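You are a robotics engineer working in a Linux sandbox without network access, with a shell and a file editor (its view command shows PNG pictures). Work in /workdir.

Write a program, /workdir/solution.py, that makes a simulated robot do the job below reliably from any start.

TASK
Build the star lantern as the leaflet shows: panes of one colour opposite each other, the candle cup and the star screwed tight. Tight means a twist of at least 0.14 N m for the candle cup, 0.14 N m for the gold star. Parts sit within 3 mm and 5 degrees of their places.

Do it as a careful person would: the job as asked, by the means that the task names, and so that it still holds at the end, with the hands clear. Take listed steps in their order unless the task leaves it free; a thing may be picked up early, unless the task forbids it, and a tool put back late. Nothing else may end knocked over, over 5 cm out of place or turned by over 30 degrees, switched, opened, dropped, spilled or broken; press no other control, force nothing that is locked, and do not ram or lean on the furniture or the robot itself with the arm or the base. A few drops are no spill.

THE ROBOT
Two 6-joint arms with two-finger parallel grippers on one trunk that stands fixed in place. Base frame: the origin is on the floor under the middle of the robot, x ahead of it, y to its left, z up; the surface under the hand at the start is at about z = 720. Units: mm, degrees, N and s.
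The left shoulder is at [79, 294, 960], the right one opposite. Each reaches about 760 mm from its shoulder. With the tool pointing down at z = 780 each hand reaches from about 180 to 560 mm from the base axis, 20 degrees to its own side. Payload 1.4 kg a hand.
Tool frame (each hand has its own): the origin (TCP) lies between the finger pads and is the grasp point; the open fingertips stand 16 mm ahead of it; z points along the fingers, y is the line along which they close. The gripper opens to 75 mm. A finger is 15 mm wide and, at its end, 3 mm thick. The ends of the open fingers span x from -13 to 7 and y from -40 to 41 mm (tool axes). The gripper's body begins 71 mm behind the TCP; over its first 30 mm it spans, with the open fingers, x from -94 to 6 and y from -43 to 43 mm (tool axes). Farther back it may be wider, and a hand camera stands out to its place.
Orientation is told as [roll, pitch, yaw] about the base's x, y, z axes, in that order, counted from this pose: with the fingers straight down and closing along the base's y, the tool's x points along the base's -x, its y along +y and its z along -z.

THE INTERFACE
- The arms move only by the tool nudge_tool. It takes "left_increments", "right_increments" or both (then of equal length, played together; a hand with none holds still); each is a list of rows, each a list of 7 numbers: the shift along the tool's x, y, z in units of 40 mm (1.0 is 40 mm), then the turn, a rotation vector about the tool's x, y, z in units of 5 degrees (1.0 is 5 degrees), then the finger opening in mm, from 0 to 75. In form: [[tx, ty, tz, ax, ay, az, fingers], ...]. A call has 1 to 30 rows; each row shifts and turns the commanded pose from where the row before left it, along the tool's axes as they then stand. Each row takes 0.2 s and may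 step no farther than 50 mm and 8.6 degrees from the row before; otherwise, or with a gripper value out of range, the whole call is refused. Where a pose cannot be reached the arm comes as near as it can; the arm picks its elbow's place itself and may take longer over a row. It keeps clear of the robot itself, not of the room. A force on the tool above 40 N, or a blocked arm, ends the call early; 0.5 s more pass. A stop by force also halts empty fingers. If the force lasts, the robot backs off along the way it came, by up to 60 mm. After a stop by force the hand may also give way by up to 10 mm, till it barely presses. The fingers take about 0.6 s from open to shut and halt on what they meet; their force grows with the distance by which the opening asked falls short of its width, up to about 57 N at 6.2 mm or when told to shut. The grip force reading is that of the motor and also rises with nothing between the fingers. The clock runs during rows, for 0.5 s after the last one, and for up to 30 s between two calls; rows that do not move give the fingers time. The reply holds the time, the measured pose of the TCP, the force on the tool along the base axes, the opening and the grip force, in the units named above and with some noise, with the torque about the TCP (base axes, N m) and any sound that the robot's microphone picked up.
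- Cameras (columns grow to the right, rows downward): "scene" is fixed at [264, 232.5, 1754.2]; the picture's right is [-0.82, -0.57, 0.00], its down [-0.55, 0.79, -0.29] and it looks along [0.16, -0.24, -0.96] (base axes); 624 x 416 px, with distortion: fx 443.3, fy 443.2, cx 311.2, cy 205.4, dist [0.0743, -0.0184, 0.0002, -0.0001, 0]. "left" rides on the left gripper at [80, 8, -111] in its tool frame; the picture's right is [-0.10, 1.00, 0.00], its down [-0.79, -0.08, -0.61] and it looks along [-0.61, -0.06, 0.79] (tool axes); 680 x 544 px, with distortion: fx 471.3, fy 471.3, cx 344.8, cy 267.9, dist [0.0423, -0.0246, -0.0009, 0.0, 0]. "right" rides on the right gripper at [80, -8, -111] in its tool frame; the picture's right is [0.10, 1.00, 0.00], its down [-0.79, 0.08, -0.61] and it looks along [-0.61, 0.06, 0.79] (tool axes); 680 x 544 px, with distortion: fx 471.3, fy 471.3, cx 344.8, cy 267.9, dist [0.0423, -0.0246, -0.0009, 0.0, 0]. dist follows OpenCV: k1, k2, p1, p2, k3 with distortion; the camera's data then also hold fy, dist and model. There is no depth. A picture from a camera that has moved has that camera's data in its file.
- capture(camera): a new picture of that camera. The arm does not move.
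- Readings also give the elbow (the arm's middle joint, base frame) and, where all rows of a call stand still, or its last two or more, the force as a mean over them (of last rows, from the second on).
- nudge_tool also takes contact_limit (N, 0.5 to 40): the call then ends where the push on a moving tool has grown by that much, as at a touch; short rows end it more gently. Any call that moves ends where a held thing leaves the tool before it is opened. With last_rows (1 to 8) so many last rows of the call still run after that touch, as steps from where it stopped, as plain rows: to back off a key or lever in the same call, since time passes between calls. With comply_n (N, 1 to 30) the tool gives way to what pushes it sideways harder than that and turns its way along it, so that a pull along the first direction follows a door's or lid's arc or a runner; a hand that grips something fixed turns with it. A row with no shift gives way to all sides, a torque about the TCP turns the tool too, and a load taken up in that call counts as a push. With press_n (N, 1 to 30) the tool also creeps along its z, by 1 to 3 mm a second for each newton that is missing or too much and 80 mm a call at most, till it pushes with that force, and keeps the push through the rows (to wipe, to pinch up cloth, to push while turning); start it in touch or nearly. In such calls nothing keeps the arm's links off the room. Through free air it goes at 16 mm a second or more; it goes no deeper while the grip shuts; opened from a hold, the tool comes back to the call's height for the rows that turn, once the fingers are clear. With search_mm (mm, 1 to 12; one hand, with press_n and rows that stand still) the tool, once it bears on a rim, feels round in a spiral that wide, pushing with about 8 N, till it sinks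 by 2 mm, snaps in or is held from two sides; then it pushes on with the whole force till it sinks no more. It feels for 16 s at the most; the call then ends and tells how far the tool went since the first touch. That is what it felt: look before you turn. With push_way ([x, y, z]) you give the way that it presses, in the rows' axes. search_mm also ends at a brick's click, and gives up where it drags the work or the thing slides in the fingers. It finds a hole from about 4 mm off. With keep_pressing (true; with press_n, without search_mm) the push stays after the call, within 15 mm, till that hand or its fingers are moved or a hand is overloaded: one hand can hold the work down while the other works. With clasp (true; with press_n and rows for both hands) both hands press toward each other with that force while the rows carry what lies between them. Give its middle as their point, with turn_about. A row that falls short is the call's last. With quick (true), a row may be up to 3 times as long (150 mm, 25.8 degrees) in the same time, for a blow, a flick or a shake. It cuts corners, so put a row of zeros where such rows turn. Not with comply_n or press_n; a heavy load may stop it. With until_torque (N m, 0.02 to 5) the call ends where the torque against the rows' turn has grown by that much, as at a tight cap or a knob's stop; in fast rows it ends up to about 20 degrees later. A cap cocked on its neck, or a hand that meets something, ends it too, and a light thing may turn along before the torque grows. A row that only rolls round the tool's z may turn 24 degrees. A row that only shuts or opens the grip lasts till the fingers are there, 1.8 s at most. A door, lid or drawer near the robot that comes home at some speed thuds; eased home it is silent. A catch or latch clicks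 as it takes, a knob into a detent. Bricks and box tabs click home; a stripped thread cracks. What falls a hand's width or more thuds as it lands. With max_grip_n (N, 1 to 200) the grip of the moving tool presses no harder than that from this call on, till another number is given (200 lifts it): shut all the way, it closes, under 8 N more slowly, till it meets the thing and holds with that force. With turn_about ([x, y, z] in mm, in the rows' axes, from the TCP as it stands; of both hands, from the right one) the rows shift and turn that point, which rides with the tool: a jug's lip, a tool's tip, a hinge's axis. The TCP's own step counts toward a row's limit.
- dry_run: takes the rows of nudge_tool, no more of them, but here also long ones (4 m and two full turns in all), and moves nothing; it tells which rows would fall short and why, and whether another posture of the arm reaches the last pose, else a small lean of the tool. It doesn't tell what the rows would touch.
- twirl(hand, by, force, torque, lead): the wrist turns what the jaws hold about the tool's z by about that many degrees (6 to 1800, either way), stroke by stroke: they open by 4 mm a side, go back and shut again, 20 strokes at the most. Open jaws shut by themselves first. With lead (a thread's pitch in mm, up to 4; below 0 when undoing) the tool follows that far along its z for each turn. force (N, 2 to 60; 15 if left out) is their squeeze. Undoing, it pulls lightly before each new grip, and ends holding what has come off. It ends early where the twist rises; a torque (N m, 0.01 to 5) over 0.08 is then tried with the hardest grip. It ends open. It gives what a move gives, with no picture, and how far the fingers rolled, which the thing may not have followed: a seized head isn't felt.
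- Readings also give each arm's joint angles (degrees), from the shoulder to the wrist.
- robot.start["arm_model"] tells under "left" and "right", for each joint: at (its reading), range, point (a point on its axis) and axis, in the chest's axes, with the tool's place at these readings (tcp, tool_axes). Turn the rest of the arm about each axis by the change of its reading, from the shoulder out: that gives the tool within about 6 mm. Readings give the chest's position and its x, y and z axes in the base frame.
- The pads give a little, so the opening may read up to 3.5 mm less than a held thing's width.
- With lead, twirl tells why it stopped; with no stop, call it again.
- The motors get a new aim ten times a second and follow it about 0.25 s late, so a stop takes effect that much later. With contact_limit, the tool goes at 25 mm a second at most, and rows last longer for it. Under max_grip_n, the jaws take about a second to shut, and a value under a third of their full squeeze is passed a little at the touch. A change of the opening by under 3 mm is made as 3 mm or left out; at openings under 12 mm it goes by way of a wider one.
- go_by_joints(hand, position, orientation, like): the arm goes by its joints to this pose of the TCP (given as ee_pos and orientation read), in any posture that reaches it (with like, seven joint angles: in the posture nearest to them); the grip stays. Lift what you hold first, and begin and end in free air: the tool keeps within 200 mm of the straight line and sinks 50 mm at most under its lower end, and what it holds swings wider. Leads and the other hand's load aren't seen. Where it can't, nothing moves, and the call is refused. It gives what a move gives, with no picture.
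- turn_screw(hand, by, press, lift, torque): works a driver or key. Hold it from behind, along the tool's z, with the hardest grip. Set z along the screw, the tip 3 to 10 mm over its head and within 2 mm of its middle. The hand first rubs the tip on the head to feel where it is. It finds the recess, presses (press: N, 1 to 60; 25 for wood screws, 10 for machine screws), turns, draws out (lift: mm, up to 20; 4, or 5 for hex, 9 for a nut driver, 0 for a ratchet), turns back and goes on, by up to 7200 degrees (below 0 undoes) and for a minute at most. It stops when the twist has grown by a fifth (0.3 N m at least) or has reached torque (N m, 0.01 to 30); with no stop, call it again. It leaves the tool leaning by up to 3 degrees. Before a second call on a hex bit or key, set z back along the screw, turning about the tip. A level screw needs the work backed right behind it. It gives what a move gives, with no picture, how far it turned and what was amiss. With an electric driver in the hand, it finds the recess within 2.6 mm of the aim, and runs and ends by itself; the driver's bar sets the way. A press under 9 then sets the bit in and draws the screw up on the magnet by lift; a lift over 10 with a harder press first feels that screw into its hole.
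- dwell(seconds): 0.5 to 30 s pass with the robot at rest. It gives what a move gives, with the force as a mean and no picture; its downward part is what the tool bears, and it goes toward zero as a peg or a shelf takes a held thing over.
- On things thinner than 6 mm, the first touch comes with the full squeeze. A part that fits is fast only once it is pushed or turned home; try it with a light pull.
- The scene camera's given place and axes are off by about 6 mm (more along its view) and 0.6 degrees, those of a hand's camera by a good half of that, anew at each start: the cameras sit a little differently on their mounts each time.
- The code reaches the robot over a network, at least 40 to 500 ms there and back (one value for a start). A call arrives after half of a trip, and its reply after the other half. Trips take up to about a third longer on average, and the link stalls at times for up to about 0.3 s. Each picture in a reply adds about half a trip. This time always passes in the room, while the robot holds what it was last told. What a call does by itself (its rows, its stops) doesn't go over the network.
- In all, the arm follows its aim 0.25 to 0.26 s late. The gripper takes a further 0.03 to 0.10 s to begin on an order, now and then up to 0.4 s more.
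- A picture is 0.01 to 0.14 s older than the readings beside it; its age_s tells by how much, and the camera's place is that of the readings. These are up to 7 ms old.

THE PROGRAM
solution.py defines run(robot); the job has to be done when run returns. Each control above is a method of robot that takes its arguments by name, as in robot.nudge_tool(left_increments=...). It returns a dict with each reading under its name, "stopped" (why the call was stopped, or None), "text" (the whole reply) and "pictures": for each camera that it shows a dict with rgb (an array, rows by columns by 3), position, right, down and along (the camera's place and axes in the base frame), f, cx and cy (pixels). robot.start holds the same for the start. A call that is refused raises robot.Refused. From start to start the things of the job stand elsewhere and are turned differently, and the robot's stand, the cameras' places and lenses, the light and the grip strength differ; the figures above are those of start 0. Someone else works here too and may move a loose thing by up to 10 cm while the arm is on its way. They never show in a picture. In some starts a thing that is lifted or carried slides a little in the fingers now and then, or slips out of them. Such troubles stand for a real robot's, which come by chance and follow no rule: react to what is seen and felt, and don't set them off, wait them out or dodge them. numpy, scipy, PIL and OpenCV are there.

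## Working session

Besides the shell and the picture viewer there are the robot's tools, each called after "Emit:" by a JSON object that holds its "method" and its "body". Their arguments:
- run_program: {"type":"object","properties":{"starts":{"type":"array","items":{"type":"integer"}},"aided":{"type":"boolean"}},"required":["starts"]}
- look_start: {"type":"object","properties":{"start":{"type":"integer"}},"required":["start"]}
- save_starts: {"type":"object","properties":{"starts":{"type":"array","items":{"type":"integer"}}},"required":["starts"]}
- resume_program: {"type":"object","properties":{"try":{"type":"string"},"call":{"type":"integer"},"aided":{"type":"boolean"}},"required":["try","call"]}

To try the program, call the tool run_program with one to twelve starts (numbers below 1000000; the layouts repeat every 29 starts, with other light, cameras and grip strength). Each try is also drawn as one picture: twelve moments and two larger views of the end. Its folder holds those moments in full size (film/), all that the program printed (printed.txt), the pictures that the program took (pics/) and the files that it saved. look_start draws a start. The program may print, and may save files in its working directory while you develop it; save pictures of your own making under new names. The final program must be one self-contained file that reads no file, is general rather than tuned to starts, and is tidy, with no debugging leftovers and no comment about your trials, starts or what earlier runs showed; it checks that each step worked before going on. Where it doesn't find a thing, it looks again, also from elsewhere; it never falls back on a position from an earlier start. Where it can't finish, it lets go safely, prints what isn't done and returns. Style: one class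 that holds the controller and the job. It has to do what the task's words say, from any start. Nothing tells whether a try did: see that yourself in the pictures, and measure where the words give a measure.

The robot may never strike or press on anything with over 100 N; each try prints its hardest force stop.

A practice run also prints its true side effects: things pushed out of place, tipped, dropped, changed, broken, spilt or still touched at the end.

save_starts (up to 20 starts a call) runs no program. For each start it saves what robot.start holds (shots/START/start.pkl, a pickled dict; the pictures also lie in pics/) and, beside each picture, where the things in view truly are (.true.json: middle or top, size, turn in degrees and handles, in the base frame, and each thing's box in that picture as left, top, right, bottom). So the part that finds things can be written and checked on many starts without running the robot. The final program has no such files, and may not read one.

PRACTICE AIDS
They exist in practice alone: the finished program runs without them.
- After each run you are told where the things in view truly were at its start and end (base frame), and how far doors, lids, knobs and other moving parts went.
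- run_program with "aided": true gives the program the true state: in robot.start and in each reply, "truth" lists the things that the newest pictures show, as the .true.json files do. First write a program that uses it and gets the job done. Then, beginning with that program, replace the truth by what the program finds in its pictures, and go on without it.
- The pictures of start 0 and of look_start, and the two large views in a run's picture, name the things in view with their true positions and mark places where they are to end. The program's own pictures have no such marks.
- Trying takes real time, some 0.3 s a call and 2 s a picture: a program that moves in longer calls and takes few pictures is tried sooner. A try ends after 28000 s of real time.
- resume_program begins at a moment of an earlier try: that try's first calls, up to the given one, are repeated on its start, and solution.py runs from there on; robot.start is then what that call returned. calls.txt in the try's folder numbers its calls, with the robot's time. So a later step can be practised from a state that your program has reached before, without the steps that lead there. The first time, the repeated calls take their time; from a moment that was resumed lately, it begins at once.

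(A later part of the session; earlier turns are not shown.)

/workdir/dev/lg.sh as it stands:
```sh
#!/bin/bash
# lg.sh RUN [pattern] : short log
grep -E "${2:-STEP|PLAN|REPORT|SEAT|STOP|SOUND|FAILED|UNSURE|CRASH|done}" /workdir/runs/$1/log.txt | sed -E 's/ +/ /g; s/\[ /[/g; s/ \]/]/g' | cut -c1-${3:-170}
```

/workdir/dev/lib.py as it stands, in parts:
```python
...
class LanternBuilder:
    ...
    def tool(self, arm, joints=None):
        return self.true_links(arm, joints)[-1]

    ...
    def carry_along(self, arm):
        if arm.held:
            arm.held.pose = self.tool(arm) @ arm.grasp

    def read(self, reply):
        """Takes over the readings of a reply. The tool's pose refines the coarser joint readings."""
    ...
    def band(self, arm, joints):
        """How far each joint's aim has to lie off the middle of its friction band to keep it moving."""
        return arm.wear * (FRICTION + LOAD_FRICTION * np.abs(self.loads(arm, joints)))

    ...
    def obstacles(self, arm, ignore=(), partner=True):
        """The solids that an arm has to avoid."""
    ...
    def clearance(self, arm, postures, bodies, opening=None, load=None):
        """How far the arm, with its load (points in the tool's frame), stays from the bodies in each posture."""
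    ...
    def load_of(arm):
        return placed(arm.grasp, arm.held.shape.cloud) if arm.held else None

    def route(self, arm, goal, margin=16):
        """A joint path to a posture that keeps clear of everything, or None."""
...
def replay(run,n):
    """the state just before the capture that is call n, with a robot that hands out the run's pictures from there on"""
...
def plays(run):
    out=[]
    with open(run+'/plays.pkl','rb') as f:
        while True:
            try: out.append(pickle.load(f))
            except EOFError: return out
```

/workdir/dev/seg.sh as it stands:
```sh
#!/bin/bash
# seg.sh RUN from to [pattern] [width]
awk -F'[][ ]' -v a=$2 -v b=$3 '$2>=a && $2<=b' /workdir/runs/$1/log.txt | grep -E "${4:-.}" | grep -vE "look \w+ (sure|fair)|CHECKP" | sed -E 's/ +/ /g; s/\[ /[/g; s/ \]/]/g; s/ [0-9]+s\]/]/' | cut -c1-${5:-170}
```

View /workdir/runs/031_start0/film.png

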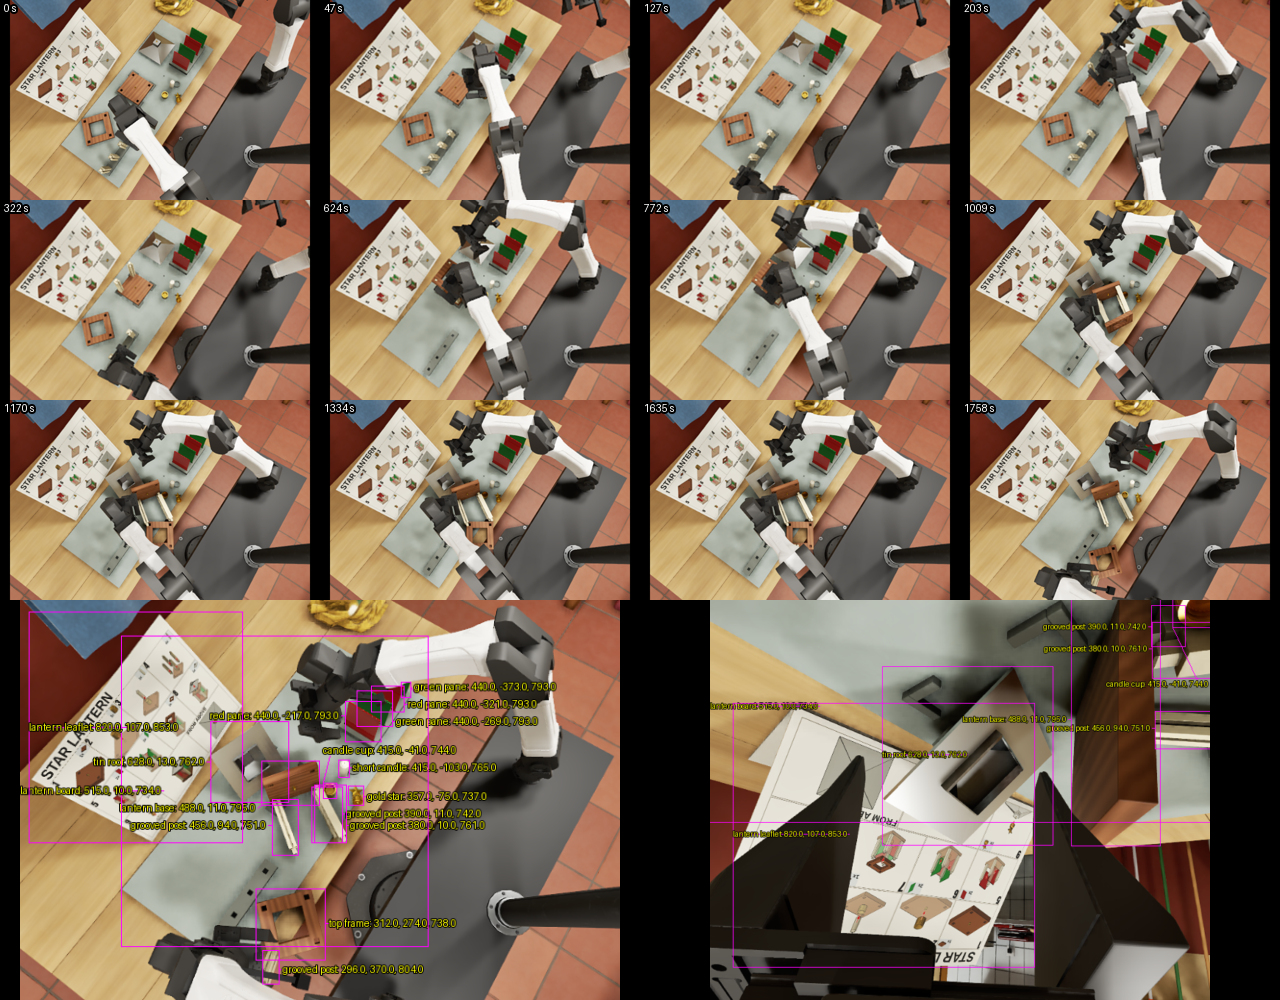

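```bash
cd /workdir; dev/seg.sh 031_start0 281 502 "." 150 | grep -v "^.\{0,14\} look\|trim" | cut -c1-170 | head -80
```

```text
[281] STEP 12 roof cpu 116 MB 196
[285] measure roof 0.86 372 chg [0.11 0.77 0.27 -0.63 0.27 0.47] vague 0.22 true [-0.7 -0.4 -0.7] t0 y-90.0
[285] PLAN roof right -5.37 grip [0. 0. 66.] tilt 20 via cpu 3
[289] measure roof 0.84 306 chg [-0.28 1.72 0.45 0.31 -0.19 -0.7] vague 1.23 true [-0.3 -1.9 -1.2] t0 y-90.0
[298] grasp 0.83 334 chg [-0.08 -0.16 -0.19 0.13 -0.06 -0.07] w 29.6
[298] TOOK roof 29.6 56.8
[303] WEIGH roof 1.65 per -0.33 half 1.35 0.94
[307] grasp 0.83 332 chg [-0.02 0.02 0.02 -0.02 -0.01 0.01] w 29.6
[316] measure roof 0.84 306 chg [0.8 -0.37 0.28 0. -0. 0.01] vague 1.02 true [-0.8 -0.6 -0.8] t0 y-91.0
[316] PLAN roof right -5.15 grip [0. 0. 66.] tilt 20 via cpu 2
[319] measure roof 0.83 304 chg [-0.24 -0.18 0.28 0. 0.01 -0.02] vague 1.02 true [-0.6 -0.4 -1.1] t0 y-91.0
[327] grasp 0.84 335 chg [-0.31 0.04 -0.22 -0.08 0.07 -0.08] w 29.6
[327] TOOK roof 29.6 56.9
[332] WEIGH roof 1.93 per -0.33 half 0.87 0.98
[336] grasp 0.82 334 chg [-0.07 -0.01 0.05 -0.01 -0.03 0.01] w 29.6
[345] measure roof 0.84 310 chg [-1.9 0.22 0.31 0.03 0.14 0.42] vague 0.95 true [-1.2 -0.2 -0.8] t0 y-90.0
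[345] PLAN roof right -5.5 grip [0. 0. 66.] tilt 20 via cpu 2
[348] measure roof 0.85 300 chg [-0.46 -0.3 0.39 0.05 -0.02 0.01] vague 0.87 true [-0.7 0.1 -1.2] t0 y-90.0
[355] grasp 0.84 335 chg [-0.19 0.35 -0.33 -0.3 0.12 0.06] w 29.6
[355] TOOK roof 29.6 57.3
[360] WEIGH roof 1.42 per -0.34 half 1.15 1.04
[364] grasp 0.84 335 chg [-0.05 -0.04 0.06 0.01 -0.01 0.] w 29.6
[374] measure roof 0.85 307 chg [0.67 -1.64 0.72 -0.15 -0.06 -0.31] vague 0.86 true [-0.6 -0.5 -1.2] t0 y-91.0
[374] PLAN roof right 3.54 grip [0. 0. 66.] tilt 20 via cpu 1
[377] measure roof 0.84 298 chg [-0.49 0.26 0.42 0.01 -0. -0.02] vague 0.82 true [-0.1 -0.7 -1.6] t0 y-91.0
[386] grasp 0.83 333 chg [0.17 0.07 -0.36 -0.21 0.13 -0.27] w 29.6
[386] TOOK roof 29.6 57.1
[391] WEIGH roof 0.98 per -0.35 half 1.45 1.07
[393] SHORT right [-0.03 1.14 -2.01 1.52 -0.01 -0.01] goal [15.5 58.51 -38.37 -43.89 -7.34 -15.98] time: 823.6
[395] grasp 0.86 333 chg [0.03 0.01 -0.04 0.01 -0. 0.01] w 29.6
[404] measure roof 0.82 302 chg [0.2 -1.09 0.62 0.14 0.07 -0.08] vague 0.57 true [-0.2 0.2 -1.1] t0 y-91.0
[404] PLAN roof right 3.9 grip [0. 0. 62.] tilt 50 berth h0 lean0 cpu 0
[407] measure roof 0.87 258 chg [-0.93 -0.27 0.14 0.09 0.02 -0.08] vague 1.3 true [0.7 0.5 -1.3] t0 y-91.0
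[418] grasp 0.85 301 chg [0.83 0.67 -0.23 -0.26 0.08 0.36] w 29.6
[418] TOOK roof 29.6 57.2
[423] WEIGH roof 1.67 per -0.84 half 1.37 1.3
[429] measure roof 0.81 299 chg [-1.12 -0.09 0.17 0.05 -0.02 -0.01] vague 11.37 true [0.1 -0.1 -3.] t1 y-89.0
[433] measure roof 0.86 486 chg [-1.25 0.67 -0.96 -0.06 -0.04 0.11] vague 1.53 true [0.3 -1.9 -1.8] t1 y-89.0
[438] line False [-4.27 -1.72 15.52 -0.69 0.72 0.73]
[440] measure roof 0.86 487 chg [0.2 -0.45 -0.26 -0.03 0.07 0.03] vague 1.44 true [0. -1.2 -0.9] t0 y-90.0
[440] obs [0.64 -0.08 6.63 -0.22 -0.26 0.48] base [0.07 1.93 -0.07] [-0.04 0.03 -0.11]
[440] line True [0.29 -0.35 6.57 -0.22 -0.26 0.46]
[442] measure roof 0.86 487 chg [0.05 0.01 -0.08 -0. -0. 0.] vague 1.16 true [-0. -1.2 -0.8] t0 y-90.0
[442] obs [0.34 -0.34 6.49 -0.22 -0.26 0.47] base [0.17 2.08 -0.02] [-0. -0.01 -0.2]
[444] line False [0.24 -0.34 6.45 -0.22 -0.26 0.51]
[446] measure roof 0.86 487 chg [0.02 -0.09 -0.06 -0.01 0.01 -0.02] vague 1.16 true [0. -1.5 -0.8] t1 y-90.0
[446] obs [0.17 0.13 6.42 0.06 -0.24 0.28] base [0.18 2.21 0.19] [0.07 -0.03 0.1]
[449] line False [-0.39 -0.28 6.47 0.06 -0.24 -0.23]
[451] measure roof 0.86 486 chg [0.12 -0.08 -0.2 -0.02 0.01 -0.04] vague 1.18 true [0.3 -1.1 -1.5] t1 y-90.0
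[451] obs [0.51 0.44 7.17 0.19 -0.42 -0.25] base [-0.02 2.29 0.19] [0.12 -0.03 -0.44]
[451] line True [0.99 0.63 7.1 0.19 -0.42 0.3]
[452] off SWUNG1 True [-1.22 -1.11 -8.99 -0.85 0.93 0.24] F [-7.7 -6.5 -2.3] aim-q [0. 1.65 -0.26 -0.02 0.01 0.07] w 29.6
[454] off LETGO [-16.26 -8.49 -35.75 -2.34 4.13 0.43] F [-1.1 -0.8 4.2] aim-q [-0.06 2.59 1.03 2.33 1.52 -0.11] w 29.6
[461] measure roof 0.11 557 chg [-0.36 -0.3 0.23 0.15 0.19 -0.21] vague 1.66 true [68.2 1.7 -160.6] t136 y-106.0
[464] measure roof 0.08 218 chg [0.4 0.16 0.09 -0.04 -0.02 0.45] vague 2.93 true [67.8 1.6 -160.5] t136 y-106.0
[467] measure roof 0.11 283 chg [0.13 0.11 0.52 0.48 -0.07 0.39] vague 2.11 true [67.3 1.5 -161.] t136 y-106.0
[467] SEAT roof 0.11 [0.11 0.52 0.55 0.48 -0.07 0.08]
[467] REPORT the roof is not on its seat; trying again
[498] measure roof 0.03 291 chg [0.42 -1.11 0.01 0.01 0.01 -0.4] vague 1.18 true [129.5 -386.7 2.7] t136 y-106.0
[501] STOP nudge_tool stopped in row 11 (right hand): the force on the tool passed its limit at 40 N (the readings are from after the stop); the comma
```

```bash
cd /workdir; cat dev/pp.py; python - <<'E'
exec(open('/workdir/dev/lib.py').read())
np.set_printoptions(precision=2,suppress=True,linewidth=200)
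for p in plays('runs/031_start0'):
    if 451<=p['n']<=458 and p['arm']=='right':
        print(p['n'],'q0',p['q0'],'dq',p['q1']-p['q0'],'rest',p['rest'],'F',p['F'],'w',p['w'],p['text'][:100])
        print((p['aims']-p['q0'])[[0,len(p['aims'])//2,-2,-1] if len(p['aims'])>1 else [0]])
E
python dev/sv.py 031_start0 449,450,459,460 260 400 4
```

```text
import sys;sys.path.insert(0,'/workdir/dev')
from lib import *
np.set_printoptions(precision=2,suppress=True,linewidth=200,sign=' ',floatmode='fixed')
P=plays('/workdir/runs/'+sys.argv[1]);a,b=int(sys.argv[2]),int(sys.argv[3])
for p in P:
    if a<=p['n']<=b:
        if p['tag']=='trim': print(p['n'],'pulse',p['aims'][0]-p['rest']-p['q0'],'want',p['aims'][-1]-p['rest']-p['q0'],'gone',p['q1']-p['q0'],p['text'])
        else: print(p['n'],len(p['aims']),'q',p['q1'].round(0),'aim-q',p['aims'][-1]-p['rest']-p['q1'],p['text'])
451 q0 [ 39.29  40.02 -26.37 -60.88 -30.73 -28.37] dq [ 0.    1.49  0.25 -0.    0.   -0.08] rest [ 0.   -0.55 -0.4  -0.6  -0.26 -0.01] F [-7.7, -6.5, -2.3] w 29.6 
[[ 0.    0.92 -0.4  -0.6  -0.26 -0.01]
 [ 0.    1.93 -0.4  -0.6  -0.26 -0.01]
 [ 0.    2.26 -0.4  -0.6  -0.26 -0.01]
 [ 0.    2.59 -0.4  -0.6  -0.26 -0.01]]
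452 q0 [ 39.29  41.51 -26.12 -60.88 -30.73 -28.45] dq [ 0.   -0.4   2.57 -2.02  0.   -0.29] rest [ 0.   -0.55 -0.39 -0.57 -0.27 -0.01] F [6.2, 5.4, 1.2] w 29.6 
[[ 0.01 -2.65  1.38 -2.46 -0.3  -1.11]
 [ 0.02 -3.36  3.19 -4.41 -1.42 -1.32]
 [ 0.02 -3.36  3.19 -4.41 -1.42 -1.32]
 [ 0.02 -1.51  2.05 -3.2  -0.39 -0.3 ]]
453 q0 [ 39.29  41.12 -23.55 -62.9  -30.73 -28.74] dq [ 0.06  0.68  1.23  1.6   0.74 -0.21] rest [ 0.   -0.55 -0.39 -0.57 -0.27 -0.01] F [-1.1, -0.8, 4.2] w 29.6 
[[ 0.02 -0.16  0.08 -0.03  0.2  -0.09]
 [ 0.01  1.76  1.28  2.26  1.39 -0.24]
 [ 0.01  1.76  1.28  2.26  1.39 -0.24]
 [ 0.    2.72  1.88  3.41  1.99 -0.32]]
454 q0 [ 39.35  41.79 -22.32 -61.3  -29.99 -28.94] dq [ 0.   -0.06 -0.05  0.   -0.01  0.01] rest [ 0.   -0.22 -0.16 -0.05 -0.09  0.  ] F [4.4, 4.7, 3.0] w 29.6 
[[ 0.   -0.22 -0.16 -0.05 -0.09  0.  ]
 [ 0.   -0.22 -0.16 -0.05 -0.09  0.  ]
 [ 0.   -0.22 -0.16 -0.05 -0.09  0.  ]
 [ 0.   -0.22 -0.16 -0.05 -0.09  0.  ]]
455 q0 [ 39.35  41.73 -22.37 -61.3  -30.   -28.93] dq [ 0.    0.    0.16 -0.08 -0.1   0.  ] rest [ 0.   -0.22 -0.16 -0.05 -0.09  0.  ] F [2.0, 1.8, 0.7] w 45.5 
[[ 0.   -0.16 -0.11 -0.05 -0.08 -0.01]]
456 q0 [ 39.35  41.73 -22.21 -61.38 -30.1  -28.93] dq [ 0.   -0.01  0.05 -0.03  0.    0.  ] rest [ 0.   -0.22 -0.16 -0.05 -0.09  0.  ] F [1.8, 2.1, 0.5] w 45.5 
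[[ 0.   -0.16 -0.27  0.03  0.02 -0.01]
 [ 0.   -0.16 -0.27  0.03  0.02 -0.01]
 [ 0.   -0.16 -0.27  0.03  0.02 -0.01]
 [ 0.   -0.16 -0.27  0.03  0.02 -0.01]]
457 q0 [ 39.35  41.72 -22.16 -61.41 -30.1  -28.93] dq [ 2.45 -6.75  4.27  3.61 -1.5  -2.24] rest [ 0.   -0.22 -0.16 -0.05 -0.09  0.  ] F [1.7, 2.0, 0.7] w 45.5 
[[ 0.9  -2.44  1.22  1.31 -1.22 -1.14]
 [ 2.81 -7.41  4.15  4.24 -2.4  -2.86]
 [ 3.34 -8.64  4.72  5.16 -2.73 -3.34]
 [ 2.57 -6.9   3.6   4.   -1.68 -2.32]]
458 q0 [ 41.8   34.96 -17.89 -57.81 -31.6  -31.17] dq [ 0.01 -0.01  0.01  0.01 -0.   -0.  ] rest [ 0.   -0.21 -0.16 -0.04 -0.1   0.  ] F [2.1, 1.5, -0.3] w 74.4 
[[ 0.13 -0.14 -0.67  0.39 -0.18 -0.09]]Traceback (most recent call last):
  File "/workdir/dev/sv.py", line 8, in <module>
    shot,name,pts,focus=pickle.load(open(f'{run}/v/{abs(n):04d}.pkl','rb'));im=cv2.imread(files[shot]);h,w=im.shape[:2]
                                    ~~~~^^^^^^^^^^^^^^^^^^^^^^^^^^^^^^^^^^
FileNotFoundError: [Errno 2] No such file or directory: '/workdir/runs/031_start0/v/0449.pkl'
```

View /workdir/tmp/m.png

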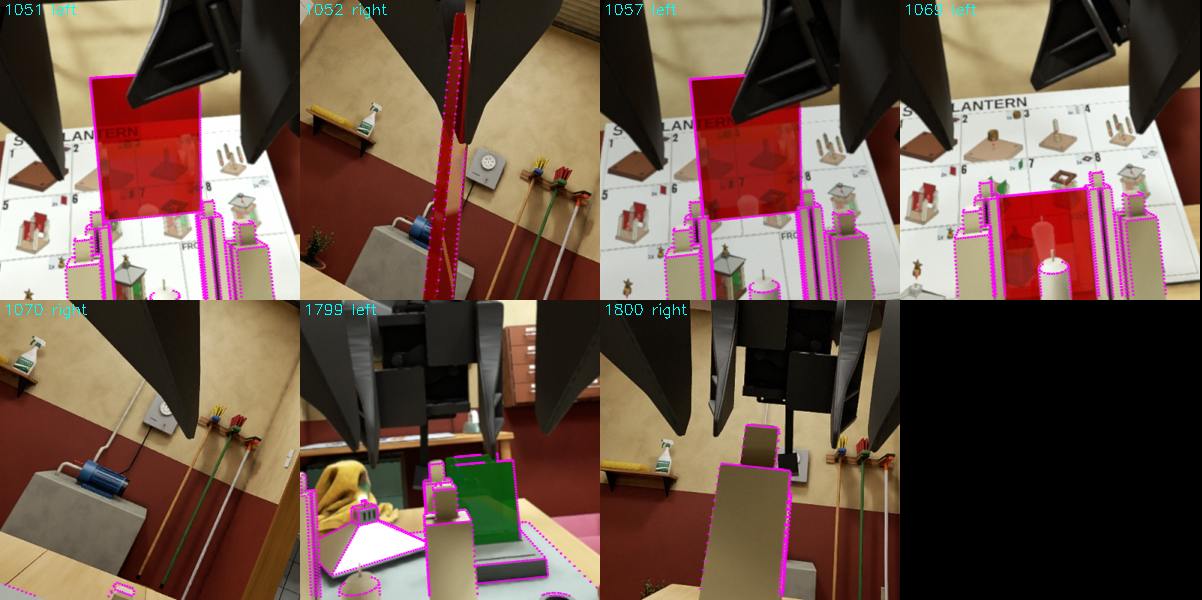

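```bash
cd /workdir; ls runs/031_start0/v | sed -n '/044/p;/045/p;/046/p' | tr '\n' ' '; python dev/sv.py 031_start0 450,451,460,461 330 400 4; grep -n "45[1-9]" runs/031_start0/calls.txt | cut -c1-200 | head -12
```

```text
0045.pkl 0440.pkl 0441.pkl 0442.pkl 0445.pkl 0446.pkl 0450.pkl 0451.pkl 0460.pkl 0461.pkl 0464.pkl 0467.pkl 194:194 453.0 s go_by_joints
195:195 457.4 s nudge_tool
451:451 930.2 s capture
452:452 933.8 s nudge_tool
453:453 935.6 s nudge_tool
454:454 937.1 s nudge_tool
455:455 938.3 s nudge_tool
456:456 939.5 s nudge_tool
457:457 940.7 s nudge_tool
458:458 943.5 s nudge_tool
459:459 944.7 s nudge_tool
659:659 1451.5 s go_by_joints
```

View /workdir/tmp/m.png

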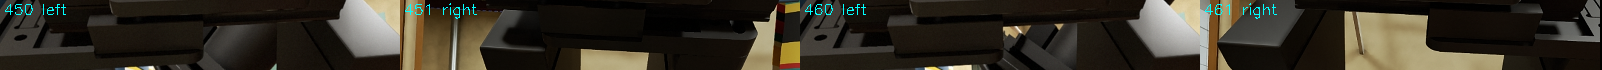

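```bash
cd /workdir; cat dev/sv.py; python dev/sv.py 031_start0 450,451,460,461 268 400 4
```

```text
# sv.py run n1,n2,.. [radius px around focus (0 = whole)] [cell size] [cols] : overlays of saved looks -> tmp/m.png
import sys,pickle,glob,os,cv2,numpy as np
run=glob.glob(f'/workdir/runs/{sys.argv[1]}*')[0];ns=[int(x) for x in sys.argv[2].split(',')]
r=int(sys.argv[3]) if len(sys.argv)>3 else 0;cell=int(sys.argv[4]) if len(sys.argv)>4 else 680;cols=int(sys.argv[5]) if len(sys.argv)>5 else 2
files=[f for f in sorted(glob.glob(run+'/pics/*.png'),key=lambda f:int(os.path.basename(f).split('_')[0])) if not os.path.basename(f).startswith('000_')]
out=[]
for n in ns:
    shot,name,pts,focus=pickle.load(open(f'{run}/v/{abs(n):04d}.pkl','rb'));im=cv2.imread(files[shot]);h,w=im.shape[:2]
    if r: x0,y0=int(np.clip(focus[0]-r,0,w-2*r)),int(np.clip(focus[1]-r,0,h-2*r));im=im[y0:y0+2*r,x0:x0+2*r]
    else: x0=y0=0
    sc=cell/im.shape[1];im=cv2.resize(im,None,fx=sc,fy=sc,interpolation=cv2.INTER_CUBIC)
    if n>0:
      for u in (pts-(x0,y0)+0.5)*sc-0.5: cv2.circle(im,tuple((u*8).astype(int)),7 if sc>1.4 else 4,(255,0,255),-1,cv2.LINE_AA,3)
    if name!='scene': im=np.ascontiguousarray(im[::-1,::-1])
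    cv2.putText(im,f'{n} {name}',(3,14),0,0.5,(255,255,0),1);out.append(im)
h=max(i.shape[0] for i in out);W=np.zeros((h*((len(out)+cols-1)//cols),cell*min(cols,len(out))+2,3),np.uint8)
for j,i in enumerate(out): W[j//cols*h:j//cols*h+i.shape[0],j%cols*cell:j%cols*cell+i.shape[1]]=i
cv2.imwrite('/workdir/tmp/m.png',W)
```

View /workdir/tmp/m.png

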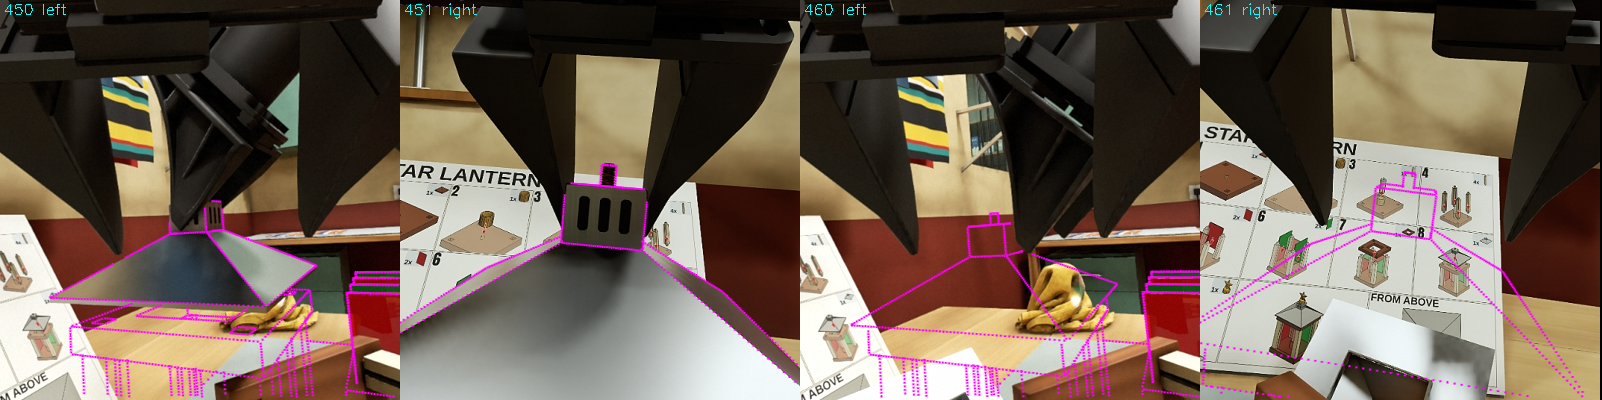

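```bash
cd /workdir; dev/seg.sh 031_start0 279 442 "look|SHORT|SOUND|STOP" 100 | cut -c1-100; python - <<'E'
exec(open('/workdir/dev/lib.py').read())
for p in plays('runs/031_start0'):
    if 279<=p['n']<=442 and p['text']: print(p['n'],p['text'][:150])
E
ls runs/031_start0/v | awk '$1>"0279" && $1<"0445"' | tr '\n' ' '
```

```text
[393] SHORT right [-0.03 1.14 -2.01 1.52 -0.01 -0.01] goal [15.5 58.51 -38.37 -43.89 -7.34 -15.98] t
[429] look right UNSURE 0.0 0 chg [0. 0. 0. 0. 0. 0.] cpu 0.3
[432] look left UNSURE 0.29 759 chg [0. 0. 0. 0. 0. 0.] cpu 0.8
[433] look right UNSURE 0.0 0 chg [0. 0. 0. 0. 0. 0.] cpu 0.3
[439] look left UNSURE 0.3 678 chg [0. 0. 0. 0. 0. 0.] cpu 0.8
[440] look right UNSURE 0.0 0 chg [0. 0. 0. 0. 0. 0.] cpu 0.3
[441] look left UNSURE 0.31 685 chg [0. 0. 0. 0. 0. 0.] cpu 0.9
[442] look right UNSURE 0.0 0 chg [0. 0. 0. 0. 0. 0.] cpu 0.3
0279.pkl 0285.pkl 0289.pkl 0298.pkl 0306.pkl 0307.pkl 0316.pkl 0319.pkl 0327.pkl 0335.pkl 0336.pkl 0345.pkl 0348.pkl 0355.pkl 0363.pkl 0364.pkl 0374.pkl 0377.pkl 0386.pkl 0394.pkl 0395.pkl 0404.pkl 0407.pkl 0418.pkl 0429.pkl 0432.pkl 0433.pkl 0439.pkl 0440.pkl 0441.pkl 0442.pkl 
```

```bash
cd /workdir; grep -a "look" runs/031_start0/log.txt | awk '{n=substr($1,2)+0; if(n>=275&&n<=432)print}' | cut -c1-70; python dev/sv.py 031_start0 279,285,306,345,374,394,407,432 0 400 4; python - <<'E'
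exec(open('/workdir/dev/lib.py').read())
np.set_printoptions(precision=0,suppress=True,linewidth=200)
for p in plays('runs/031_start0'):
    if 279<=p['n']<=432 and np.abs(p['q1']-p['q0']).max()>8: print(p['n'],p['arm'],p['q1'],p['held'])
E
```

```text
[278 620s] look left fair 0.72 107 chg [ 0.09 -0.48  0.13 -0.03 -0.07 
[279 620s] look right sure 0.88 145 chg [ 0.11 -0.31  0.21 -0.02  0.07
[285 642s] look right sure 0.65 169 chg [-0.21  3.46 -2.22 -0.42  0.42
[289 655s] look right fair 0.74 24 chg [ 0.34 -0.1   0.21  0.2  -0.13 
[306 684s] look right fair 0.74 97 chg [ 0.02 -0.29  0.04  0.01  0.06 
[316 698s] look right sure 0.76 133 chg [ 0.24 -1.18  0.08 -0.    0.08
[319 704s] look right sure 0.75 135 chg [ 0.25 -0.19  0.62  0.03 -0.02
[335 730s] look right fair 0.73 95 chg [-0.35 -0.03  0.14  0.    0.11 
[345 744s] look right sure 0.75 153 chg [ 0.23 -0.32  0.52  0.05  0.04
[348 750s] look right sure 0.78 155 chg [ 0.11 -0.48  0.53 -0.    0.06
[363 775s] look right fair 0.84 30 chg [-0.19 -0.1  -0.01  0.14  0.06 
[374 791s] look right fair 0.81 40 chg [ 0.05 -0.62  0.29  0.06 -0.04 
[377 796s] look right fair 0.75 40 chg [ 0.49 -0.28  0.49 -0.01 -0.19 
[394 824s] look right sure 0.73 207 chg [-0.29 -0.88  0.28  0.09  0.29
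[404 838s] look right sure 0.77 275 chg [ 0.36 -0.96  0.45 -0.02  0.07
[407 846s] look right sure 0.78 313 chg [ 0.8  -0.25  0.49  0.35 -0.14
[429 893s] look right UNSURE 0.0 0 chg [0. 0. 0. 0. 0. 0.] cpu 0.3
[432 902s] look left UNSURE 0.29 759 chg [0. 0. 0. 0. 0. 0.] cpu 0.8
280 right [-38. -12.  14. -28.  -0.  -0.] None
282 right [ 15.  63. -47. -21. -12. 104.] None
286 right [  8.  51. -28. -47.  -4.  -8.] None
361 right [  2.  54. -28. -49.  -3.  -3.] roof
392 right [ 15.  60. -40. -42.  -7. -16.] roof
405 right [  20.   34.   22. -107.  -17.  -14.] None
408 right [  19.   42.   13. -107.  -16.  -14.] None
424 left [ 38. -12.  14. -28.  -0.  -0.] None
427 right [ 39.  40. -29. -57. -30. -28.] roof
430 left [-12.  17.  14. -74. -37. -32.] None
```

View /workdir/tmp/m.png

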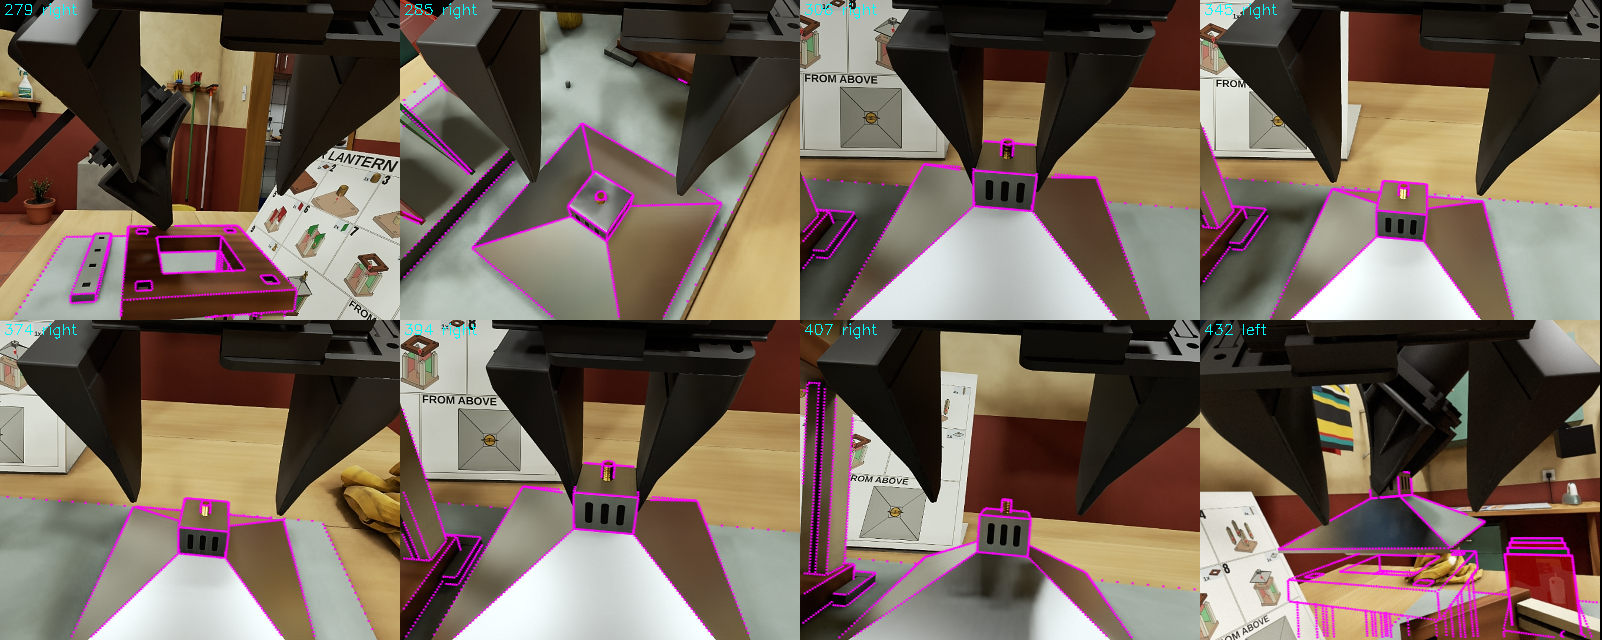

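```bash
cd /workdir; cat > dev/cl.py <<'E'
# cl.py run ckpt from to : clearance along the aims of the plays
import sys;sys.path.insert(0,'/workdir/dev')
from lib import *
np.set_printoptions(precision=1,suppress=True,linewidth=220)
run='/workdir/runs/'+sys.argv[1];L=replay(run,int(sys.argv[2]))
for p in plays(run):
    if int(sys.argv[3])<=p['n']<=int(sys.argv[4]):
        arm=L.arms[p['arm']=='right']
        if len(p['aims'])>4:
            print(p['n'],p['arm'],p['held'],'q0',p['q0'],'q1',p['q1'],len(p['aims']),'w',p['w'])
            Q=np.r_[[p['q0']],p['aims']-p['rest']]
            bodies=[b for b in L.obstacles(arm,partner=False) if hasattr(b,'kind')]
            C=np.array([L.clearance(arm,Q,[b],p['w'],L.load_of(arm)) for b in bodies])
            print('  clear',C.min(0),[bodies[i].kind for i in sorted(set(C.argmin(0)[C.min(0)<30]))])
            print('  tool',*[L.tool(arm,q)[:3,3].round() for q in Q[:9]])
        arm.joints=p['q1'];L.carry_along(arm)
E
python dev/cl.py 031_start0 418 419 431
```

```text
420 right roof q0 [ 18.6  36.2  11.  -96.8 -16.4 -13.8] q1 [ 18.6  36.2  11.  -94.6 -16.4 -13.8] 8 w 29.6
  clear [23.  22.6 22.2 21.8 21.4 20.3 18.5 16.8 16.8] ['pane']
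  tool [ 607. -174.  834.] [ 605. -174.  833.] [ 604. -174.  832.] [ 603. -175.  832.] [ 601. -175.  831.] [ 600. -176.  830.] [ 598. -176.  829.] [ 597. -177.  828.] [ 597. -177.  828.]
421 right roof q0 [ 18.6  36.2  11.  -94.6 -16.4 -13.8] q1 [ 18.6  36.2  11.  -97.6 -16.4 -13.8] 8 w 29.6
  clear [19.5 20.5 21.9 22.7 23.4 24.2 25.  25.7 25.7] ['pane']
  tool [ 599. -176.  829.] [ 600. -176.  830.] [ 603. -175.  832.] [ 605. -174.  834.] [ 608. -173.  836.] [ 611. -172.  838.] [ 613. -171.  840.] [ 616. -170.  842.] [ 616. -170.  842.]
424 left None q0 [-33.8  27.9   2.7 -74.7  27.   24.5] q1 [ 38.  -11.6  13.6 -27.7  -0.3  -0.2] 35 w 75.1
  clear [17.3 18.7 15.7 10.   2.5 -5.6 -2.   9.2 21.2 30.  30.  30.  30.  30.  30.  30.  30.  30.  30.  30.  30.  30.  30.  30.  30.  30.  30.  30.  30.  30.  30.  30.  30.  30.  30.  30. ] ['frame']
  tool [541.  57. 924.] [535.  65. 926.] [532.  67. 923.] [527.  70. 917.] [520.  75. 910.] [512.  81. 902.] [502.  88. 892.] [489.  96. 881.] [475. 104. 870.]
427 right roof q0 [ 18.6  36.2  11.  -97.9 -16.4 -13.8] q1 [ 39.3  40.  -28.9 -57.  -30.3 -28. ] 25 w 29.6
  clear [24.1 30.  28.1 30.  30.  30.  30.  30.  30.  30.  30.  30.  30.  30.  30.  30.  30.  30.  30.  30.  23.3 15.9 10.9  9.2  9.2 23.2] ['pane', 'frame']
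  tool [ 610. -172.  837.] [ 624. -170.  865.] [ 629. -177.  871.] [ 633. -177.  882.] [ 639. -177.  895.] [ 646. -177.  912.] [ 652. -178.  932.] [ 659. -179.  954.] [ 665. -180.  978.]
430 left None q0 [ 38.  -11.7  13.6 -27.7  -0.3  -0.3] q1 [-12.2  16.7  13.9 -74.3 -37.3 -31.8] 26 w 75.1
  clear [30.  30.  30.  30.  30.  30.  30.  30.  30.  30.  30.  30.  30.  30.  30.  30.  30.  30.  30.  30.  30.  29.2 26.1 24.7 24.6 24.6 30. ] ['roof']
  tool [ 295.  461. 1034.] [ 305.  459. 1031.] [ 311.  457. 1030.] [ 321.  454. 1028.] [ 330.  446. 1019.] [ 345.  439. 1016.] [ 362.  429. 1012.] [ 380.  417. 1008.] [ 399.  402. 1003.]
```

```bash
cd /workdir; python - <<'E'
import sys;sys.path.insert(0,'/workdir/dev')
from lib import *
np.set_printoptions(precision=1,suppress=True,linewidth=220)
run='/workdir/runs/031_start0';L=replay(run,418)
p=[p for p in plays(run) if p['n']==424][0];arm=L.arms[0]
print(arm.joints,p['q0'],p['a0']-p['q0'],p['rest'],'wear',arm.wear,'band',L.band(arm,arm.joints))
print((p['aims']-p['q0'])[:12])
for k in range(4):
    path=L.route(arm,arm.home);print(path)
    Q=np.concatenate([np.linspace(a,b,25) for a,b in zip(path,path[1:])]);print(L.clearance(arm,Q,L.obstacles(arm,partner=False))[:16])
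E
```

```text
[-33.8  27.9   2.7 -74.7  27.1  24.5] [-33.8  27.9   2.7 -74.7  27.   24.5] [ 0.  -0.2 -0.2 -0.   0.1  0. ] [ 0.  -0.2 -0.2 -0.   0.1  0. ] wear [1.4 1.1 1.1 1.4 1.2 1.2] band [0.7 1.7 1.2 1.3 1.  1. ]
[[  0.8  -1.9   1.2   1.4  -1.1   0. ]
 [  1.   -2.1   1.7   1.8  -1.6   1. ]
 [  1.2  -2.3   2.6   2.3  -2.3   1. ]
 [  1.6  -2.6   3.8   3.1  -3.3   1. ]
 [  2.1  -2.9   5.2   4.1  -4.5   1. ]
 [  2.7  -3.3   6.9   5.2  -5.9   1. ]
 [  3.3  -3.8   8.9   6.5  -7.6   1.1]
 [  4.   -4.4  11.    7.9  -9.4   1.1]
 [  4.8  -4.9  13.3   9.4 -11.3   1.1]
 [  5.6  -5.5  15.8  11.  -13.4   1.1]
 [  6.5  -6.2  18.4  12.8 -15.6   1.1]
 [  7.4  -6.9  21.1  14.6 -17.9   1.2]]
[[-33.8  27.9   2.7 -74.7  27.1  24.5]
 [ 38.  -12.   14.  -28.    0.    0. ]]
[17.1 22.4 28.1 30.  30.  30.  30.  30.  30.  30.  30.  30.  30.  30.  30.  30. ]
[[-33.8  27.9   2.7 -74.7  27.1  24.5]
 [ 38.  -12.   14.  -28.    0.    0. ]]
[17.1 22.4 28.1 30.  30.  30.  30.  30.  30.  30.  30.  30.  30.  30.  30.  30. ]
[[-33.8  27.9   2.7 -74.7  27.1  24.5]
 [ 38.  -12.   14.  -28.    0.    0. ]]
[17.1 22.4 28.1 30.  30.  30.  30.  30.  30.  30.  30.  30.  30.  30.  30.  30. ]
[[-33.8  27.9   2.7 -74.7  27.1  24.5]
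 [ 38.  -12.   14.  -28.    0.    0. ]]
[17.1 22.4 28.1 30.  30.  30.  30.  30.  30.  30.  30.  30.  30.  30.  30.  30. ]
```

```bash
cd /workdir; for n in 3 5 6 9 26; do echo == $n; dev/lg.sh 031_start$n "PLAN|REPORT|SEAT|STOP|SOUND|FAILED|CRASH|done|WEIGH|red'" 100 | grep -v "not to be found"; done
```

```text
== 3
[32 93s] ['red', 'green', 'red', 'green']
[32 93s] PLAN post left 4.51 grip [0. 0. 112.] tilt 50 berth h0 lean0 cpu 1
[74 170s] SEAT post 0.74 [-0.2 -0.04 0.51 0.11 0.04 -0.11]
[77 181s] PLAN post left 3.84 grip [0. 0. 112.] tilt 30 berth h0 lean0 cpu 1
[126 267s] SEAT post 0.72 [-0.34 0.12 0.71 0.11 -0.02 0.5]
[129 279s] PLAN post left 4.35 grip [0. 0. 112.] tilt 40 berth h0 lean0 cpu 0
[222 445s] SEAT post 0.83 [0.54 -0.69 0.89 -0.02 -0.03 0.16]
[225 456s] PLAN post left 3.74 grip [0. 0. 112.] tilt 20 berth h0 lean0 cpu 0
[262 537s] SEAT post 0.8 [0.28 -0.35 0.98 0.03 0.06 -1.3]
[265 550s] PLAN pane right 3.14 grip [0. 0. 112.] tilt 75 berth h128 lean8 cpu 1
[286 600s] WEIGH pane 0.36 per -1.05 half 1.44 1.4
[334 674s] SEAT pane 0.51 [-0.06 0. 0.31 0.07 0.2 -0.4]
[337 684s] PLAN pane right 3.5 grip [15. 0. 119.] tilt 60 berth h0 lean0 cpu 0
[355 718s] WEIGH pane 0.43 per -0.96 half 1.23 1.3
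[405 800s] SEAT pane 0.65 [0.31 -0. 0.58 0.18 -0.05 -0.31]
[407 809s] PLAN pane left 3.39 grip [0. 0. 119.] tilt 70 berth h8 lean0 cpu 0
[426 851s] WEIGH pane 0.55 per -0.62 half 1.21 1.2
[468 931s] SEAT pane 0.83 [0.34 0.18 0.34 -0. -0.01 -0.38]
[471 941s] PLAN pane right 3.73 grip [15. 0. 119.] tilt 55 berth h0 lean0 cpu 0
[487 972s] WEIGH pane 0.19 per -0.87 half 1.22 1.24
[542 1059s] SEAT pane 0.55 [0.49 -0.2 0.72 0.28 0.27 1.48]
[544 1068s] done 544 calls 1068.5 s cpu 192
== 5
[32 89s] ['red', 'green', 'red', 'green']
[32 89s] PLAN post right 3.72 grip [0. 0. 128.] tilt 60 berth h0 lean0 cpu 1
[80 171s] SEAT post 0.89 [0.15 -0.21 -0.4 0.08 0.05 0.08]
[83 183s] PLAN post left 2.79 grip [0. 6.93 132.] tilt 60 berth h0 lean0 cpu 1
[127 274s] SEAT post 0.83 [-0.17 0.06 -0.2 -0.04 0.01 -0.2]
[130 284s] PLAN post left 4.25 grip [0. 0. 112.] tilt 70 berth h0 lean0 cpu 1
[186 381s] SEAT post 0.82 [0.79 0.79 -1.15 0.04 -0. 1.11]
[188 390s] PLAN post left 3.46 grip [0. 0. 112.] tilt 30 berth h0 lean0 cpu 0
[227 463s] SEAT post 0.84 [-0.08 0.04 -0.48 -0.03 0.08 0.07]
[229 473s] PLAN pane right 3.39 grip [0. 0. 112.] tilt 75 berth h128 lean20 cpu 0
[250 518s] WEIGH pane 0.66 per -1.07 half 1.42 1.34
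[460 802s] SEAT pane 0.52 [0.22 -0.2 -0.17 0.04 -0.01 -0.39]
[463 812s] PLAN pane right 2.98 grip [15. 0. 119.] tilt 70 berth h8 lean0 cpu 0
[480 842s] WEIGH pane 0.3 per -1.03 half 1.41 1.43
[480 842s] REPORT a goal of the right arm is out of reach; trying again
[480 842s] PLAN pane right 3.75 grip [15. 0. 119.] tilt 65 berth h128 lean8 cpu 1
[649 1091s] SEAT pane 0.65 [-0.01 -0.2 0.19 0.01 -0.01 -0.3]
[652 1101s] PLAN pane right 3.42 grip [0. 0. 119.] tilt 60 berth h0 lean0 cpu 0
[667 1128s] WEIGH pane 0.28 per -0.93 half 1.32 1.3
[737 1225s] SEAT pane 0.54 [-0.08 -0.1 0.14 0.1 0.01 0.01]
[739 1233s] PLAN pane right 3.78 grip [15. 0. 112.] tilt 50 berth h0 lean0 cpu 0
[753 1258s] WEIGH pane 0.63 per -0.68 half 1.41 1.25
[798 1325s] REPORT a goal of the right arm is out of reach; trying again
[798 1325s] PLAN pane right 3.31 grip [15. 0. 119.] tilt 45 berth h128 lean8 cpu 1
[855 1397s] SEAT pane 0.59 [0.15 -0.19 0.25 0.05 -0.03 -0.03]
[858 1408s] done 858 calls 1407.5 s cpu 255
== 6
[33 100s] ['red', 'green', 'red', 'green']
[33 100s] PLAN post right 3.93 grip [0. 0. 112.] tilt 70 berth h0 lean0 cpu 1
[76 196s] SEAT post 0.85 [0.02 -0.36 0.18 0. -0.04 0.26]
[79 207s] PLAN post left 3.03 grip [-6.93 0. 116.] tilt 60 via cpu 2
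[113 276s] PLAN post left 3.51 grip [0. 7.88 113.39] tilt 80 berth h0 lean0 cpu 1
[155 371s] SEAT post 0.74 [0.02 0.26 0.45 0.03 -0.04 -0.04]
[158 384s] PLAN post right 3.85 grip [0. 0. 112.] tilt 50 berth h0 lean0 cpu 1
[165 407s] REPORT the post is not where it was; trying again
[168 416s] PLAN post right 3.94 grip [0. 0. 95.] tilt 40 berth h0 lean0 cpu 1
[213 507s] SEAT post 0.86 [-0.07 0.18 -0.46 0.01 0. -0.41]
[216 521s] PLAN post right 2.95 grip [-0. -7.52 114.74] tilt 70 via cpu 11
[243 582s] PLAN post right 2.06 grip [8. 0. 112.] tilt 90 via cpu 12
[270 645s] PLAN post right 2.62 grip [7.52 -0. 114.74] tilt 70 berth h0 lean0 cpu 0
[308 726s] SEAT post 0.67 [0.28 -0.72 -0.37 -0.31 0.14 -0.11]
[310 738s] PLAN pane right 3.9 grip [0. 0. 112.] tilt 70 berth h128 lean24 cpu 0
[327 773s] WEIGH pane 0.28 per -1.04 half 0.96 1.18
[400 899s] SEAT pane 0.46 [0.48 0. 0.09 -0.06 0.05 0.37]
[403 912s] PLAN pane right 3.92 grip [15. 0. 112.] tilt 60 berth h128 lean8 cpu 1
[418 944s] WEIGH pane 0.12 per -0.97 half 1.32 1.19
[524 1129s] SEAT pane 0.58 [0.07 -0.32 0.72 0.36 -0.1 0.22]
[527 1141s] PLAN pane right 3.7 grip [15. 0. 119.] tilt 60 berth h0 lean0 cpu 0
[542 1173s] WEIGH pane 0.49 per -0.92 half 1.23 1.16
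[574 1237s] SEAT pane 0.84 [-0.31 -1.75 -0.06 -0.1 0.02 -0.33]
[576 1247s] PLAN pane right 3.88 grip [15. 0. 112.] tilt 50 berth h0 lean0 cpu 0
[591 1277s] WEIGH pane 0.89 per -0.7 half 0.9 1.04
[633 1353s] SEAT pane 0.51 [0.11 -0.16 0.55 0.07 0.24 0.43]
[636 1366s] done 636 calls 1365.6 s cpu 226
== 9
[33 97s] ['red', 'green', 'red', 'green']
[33 97s] PLAN post left 4.46 grip [0. 0. 112.] tilt 50 berth h0 lean0 cpu 1
[86 198s] SEAT post 0.75 [0.13 -0.36 0.5 -0.06 0.11 -0.06]
[88 208s] PLAN post left 4.09 grip [0. 0. 112.] tilt 30 berth h0 lean0 cpu 1
[126 287s] SEAT post 0.74 [-0.26 0.08 0.41 -0.08 0.02 0.11]
[128 298s] PLAN post left 4.13 grip [0. 0. 112.] tilt 30 berth h0 lean0 cpu 1
[174 384s] SEAT post 0.76 [0.09 -0.08 0.04 -0.08 -0.04 -0.33]
[176 395s] PLAN post left 3.59 grip [0. 0. 112.] tilt 20 berth h0 lean0 cpu 1
[215 481s] SEAT post 0.73 [-0.15 0. 0.7 0.06 -0.09 -0.9]
[218 493s] PLAN pane right 3.67 grip [15. 0. 112.] tilt 55 berth h128 lean8 cpu 1
[238 543s] WEIGH pane 0.55 per -0.86 half 1.31 1.25
[427 851s] SEAT pane 0.51 [0.21 -0.17 -0.06 0.07 0.23 -0.42]
[430 862s] PLAN pane right 3.85 grip [15. 0. 112.] tilt 45 berth h0 lean0 cpu 0
[446 893s] WEIGH pane 0.08 per -0.69 half 1.08 1.12
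[482 964s] SEAT pane 0.64 [0.15 -0.18 -0.44 -0.03 0.05 0.31]
[484 974s] PLAN pane right 3.65 grip [15. 0. 119.] tilt 55 berth h0 lean0 cpu 0
[501 1007s] WEIGH pane 0.7 per -0.78 half 1.3 1.22
[552 1092s] SEAT pane 0.51 [0.07 -0.07 0.13 0.07 -0.08 -0.41]
[554 1101s] PLAN pane right 3.87 grip [0. 0. 112.] tilt 40 berth h0 lean0 cpu 0
[569 1130s] WEIGH pane 0.56 per -0.69 half 1.12 1.06
[620 1209s] SEAT pane 0.58 [0.22 0.11 0.64 0.15 0.05 0.57]
[622 1219s] done 622 calls 1218.8 s cpu 201
== 26
[33 91s] ['red', 'green', 'red', 'green']
[33 91s] PLAN post right 4.15 grip [0. 0. 112.] tilt 70 berth h0 lean0 cpu 1
[75 178s] SEAT post 0.75 [0.12 -0.25 0.45 -0.13 -0.06 0.67]
[78 190s] PLAN post right 3.12 grip [-6.93 0. 116.] tilt 60 via cpu 2
[102 234s] PLAN post right 2.73 grip [0. 7.88 113.39] tilt 80 berth h0 lean0 cpu 1
[114 257s] STOP nudge_tool stopped in row 7 (right hand): the held thing left the tool; the commande
[116 261s] REPORT the post has slipped out of the hand; trying again
[403 1188s] FAILED 4 far left post the post could not be put in
```

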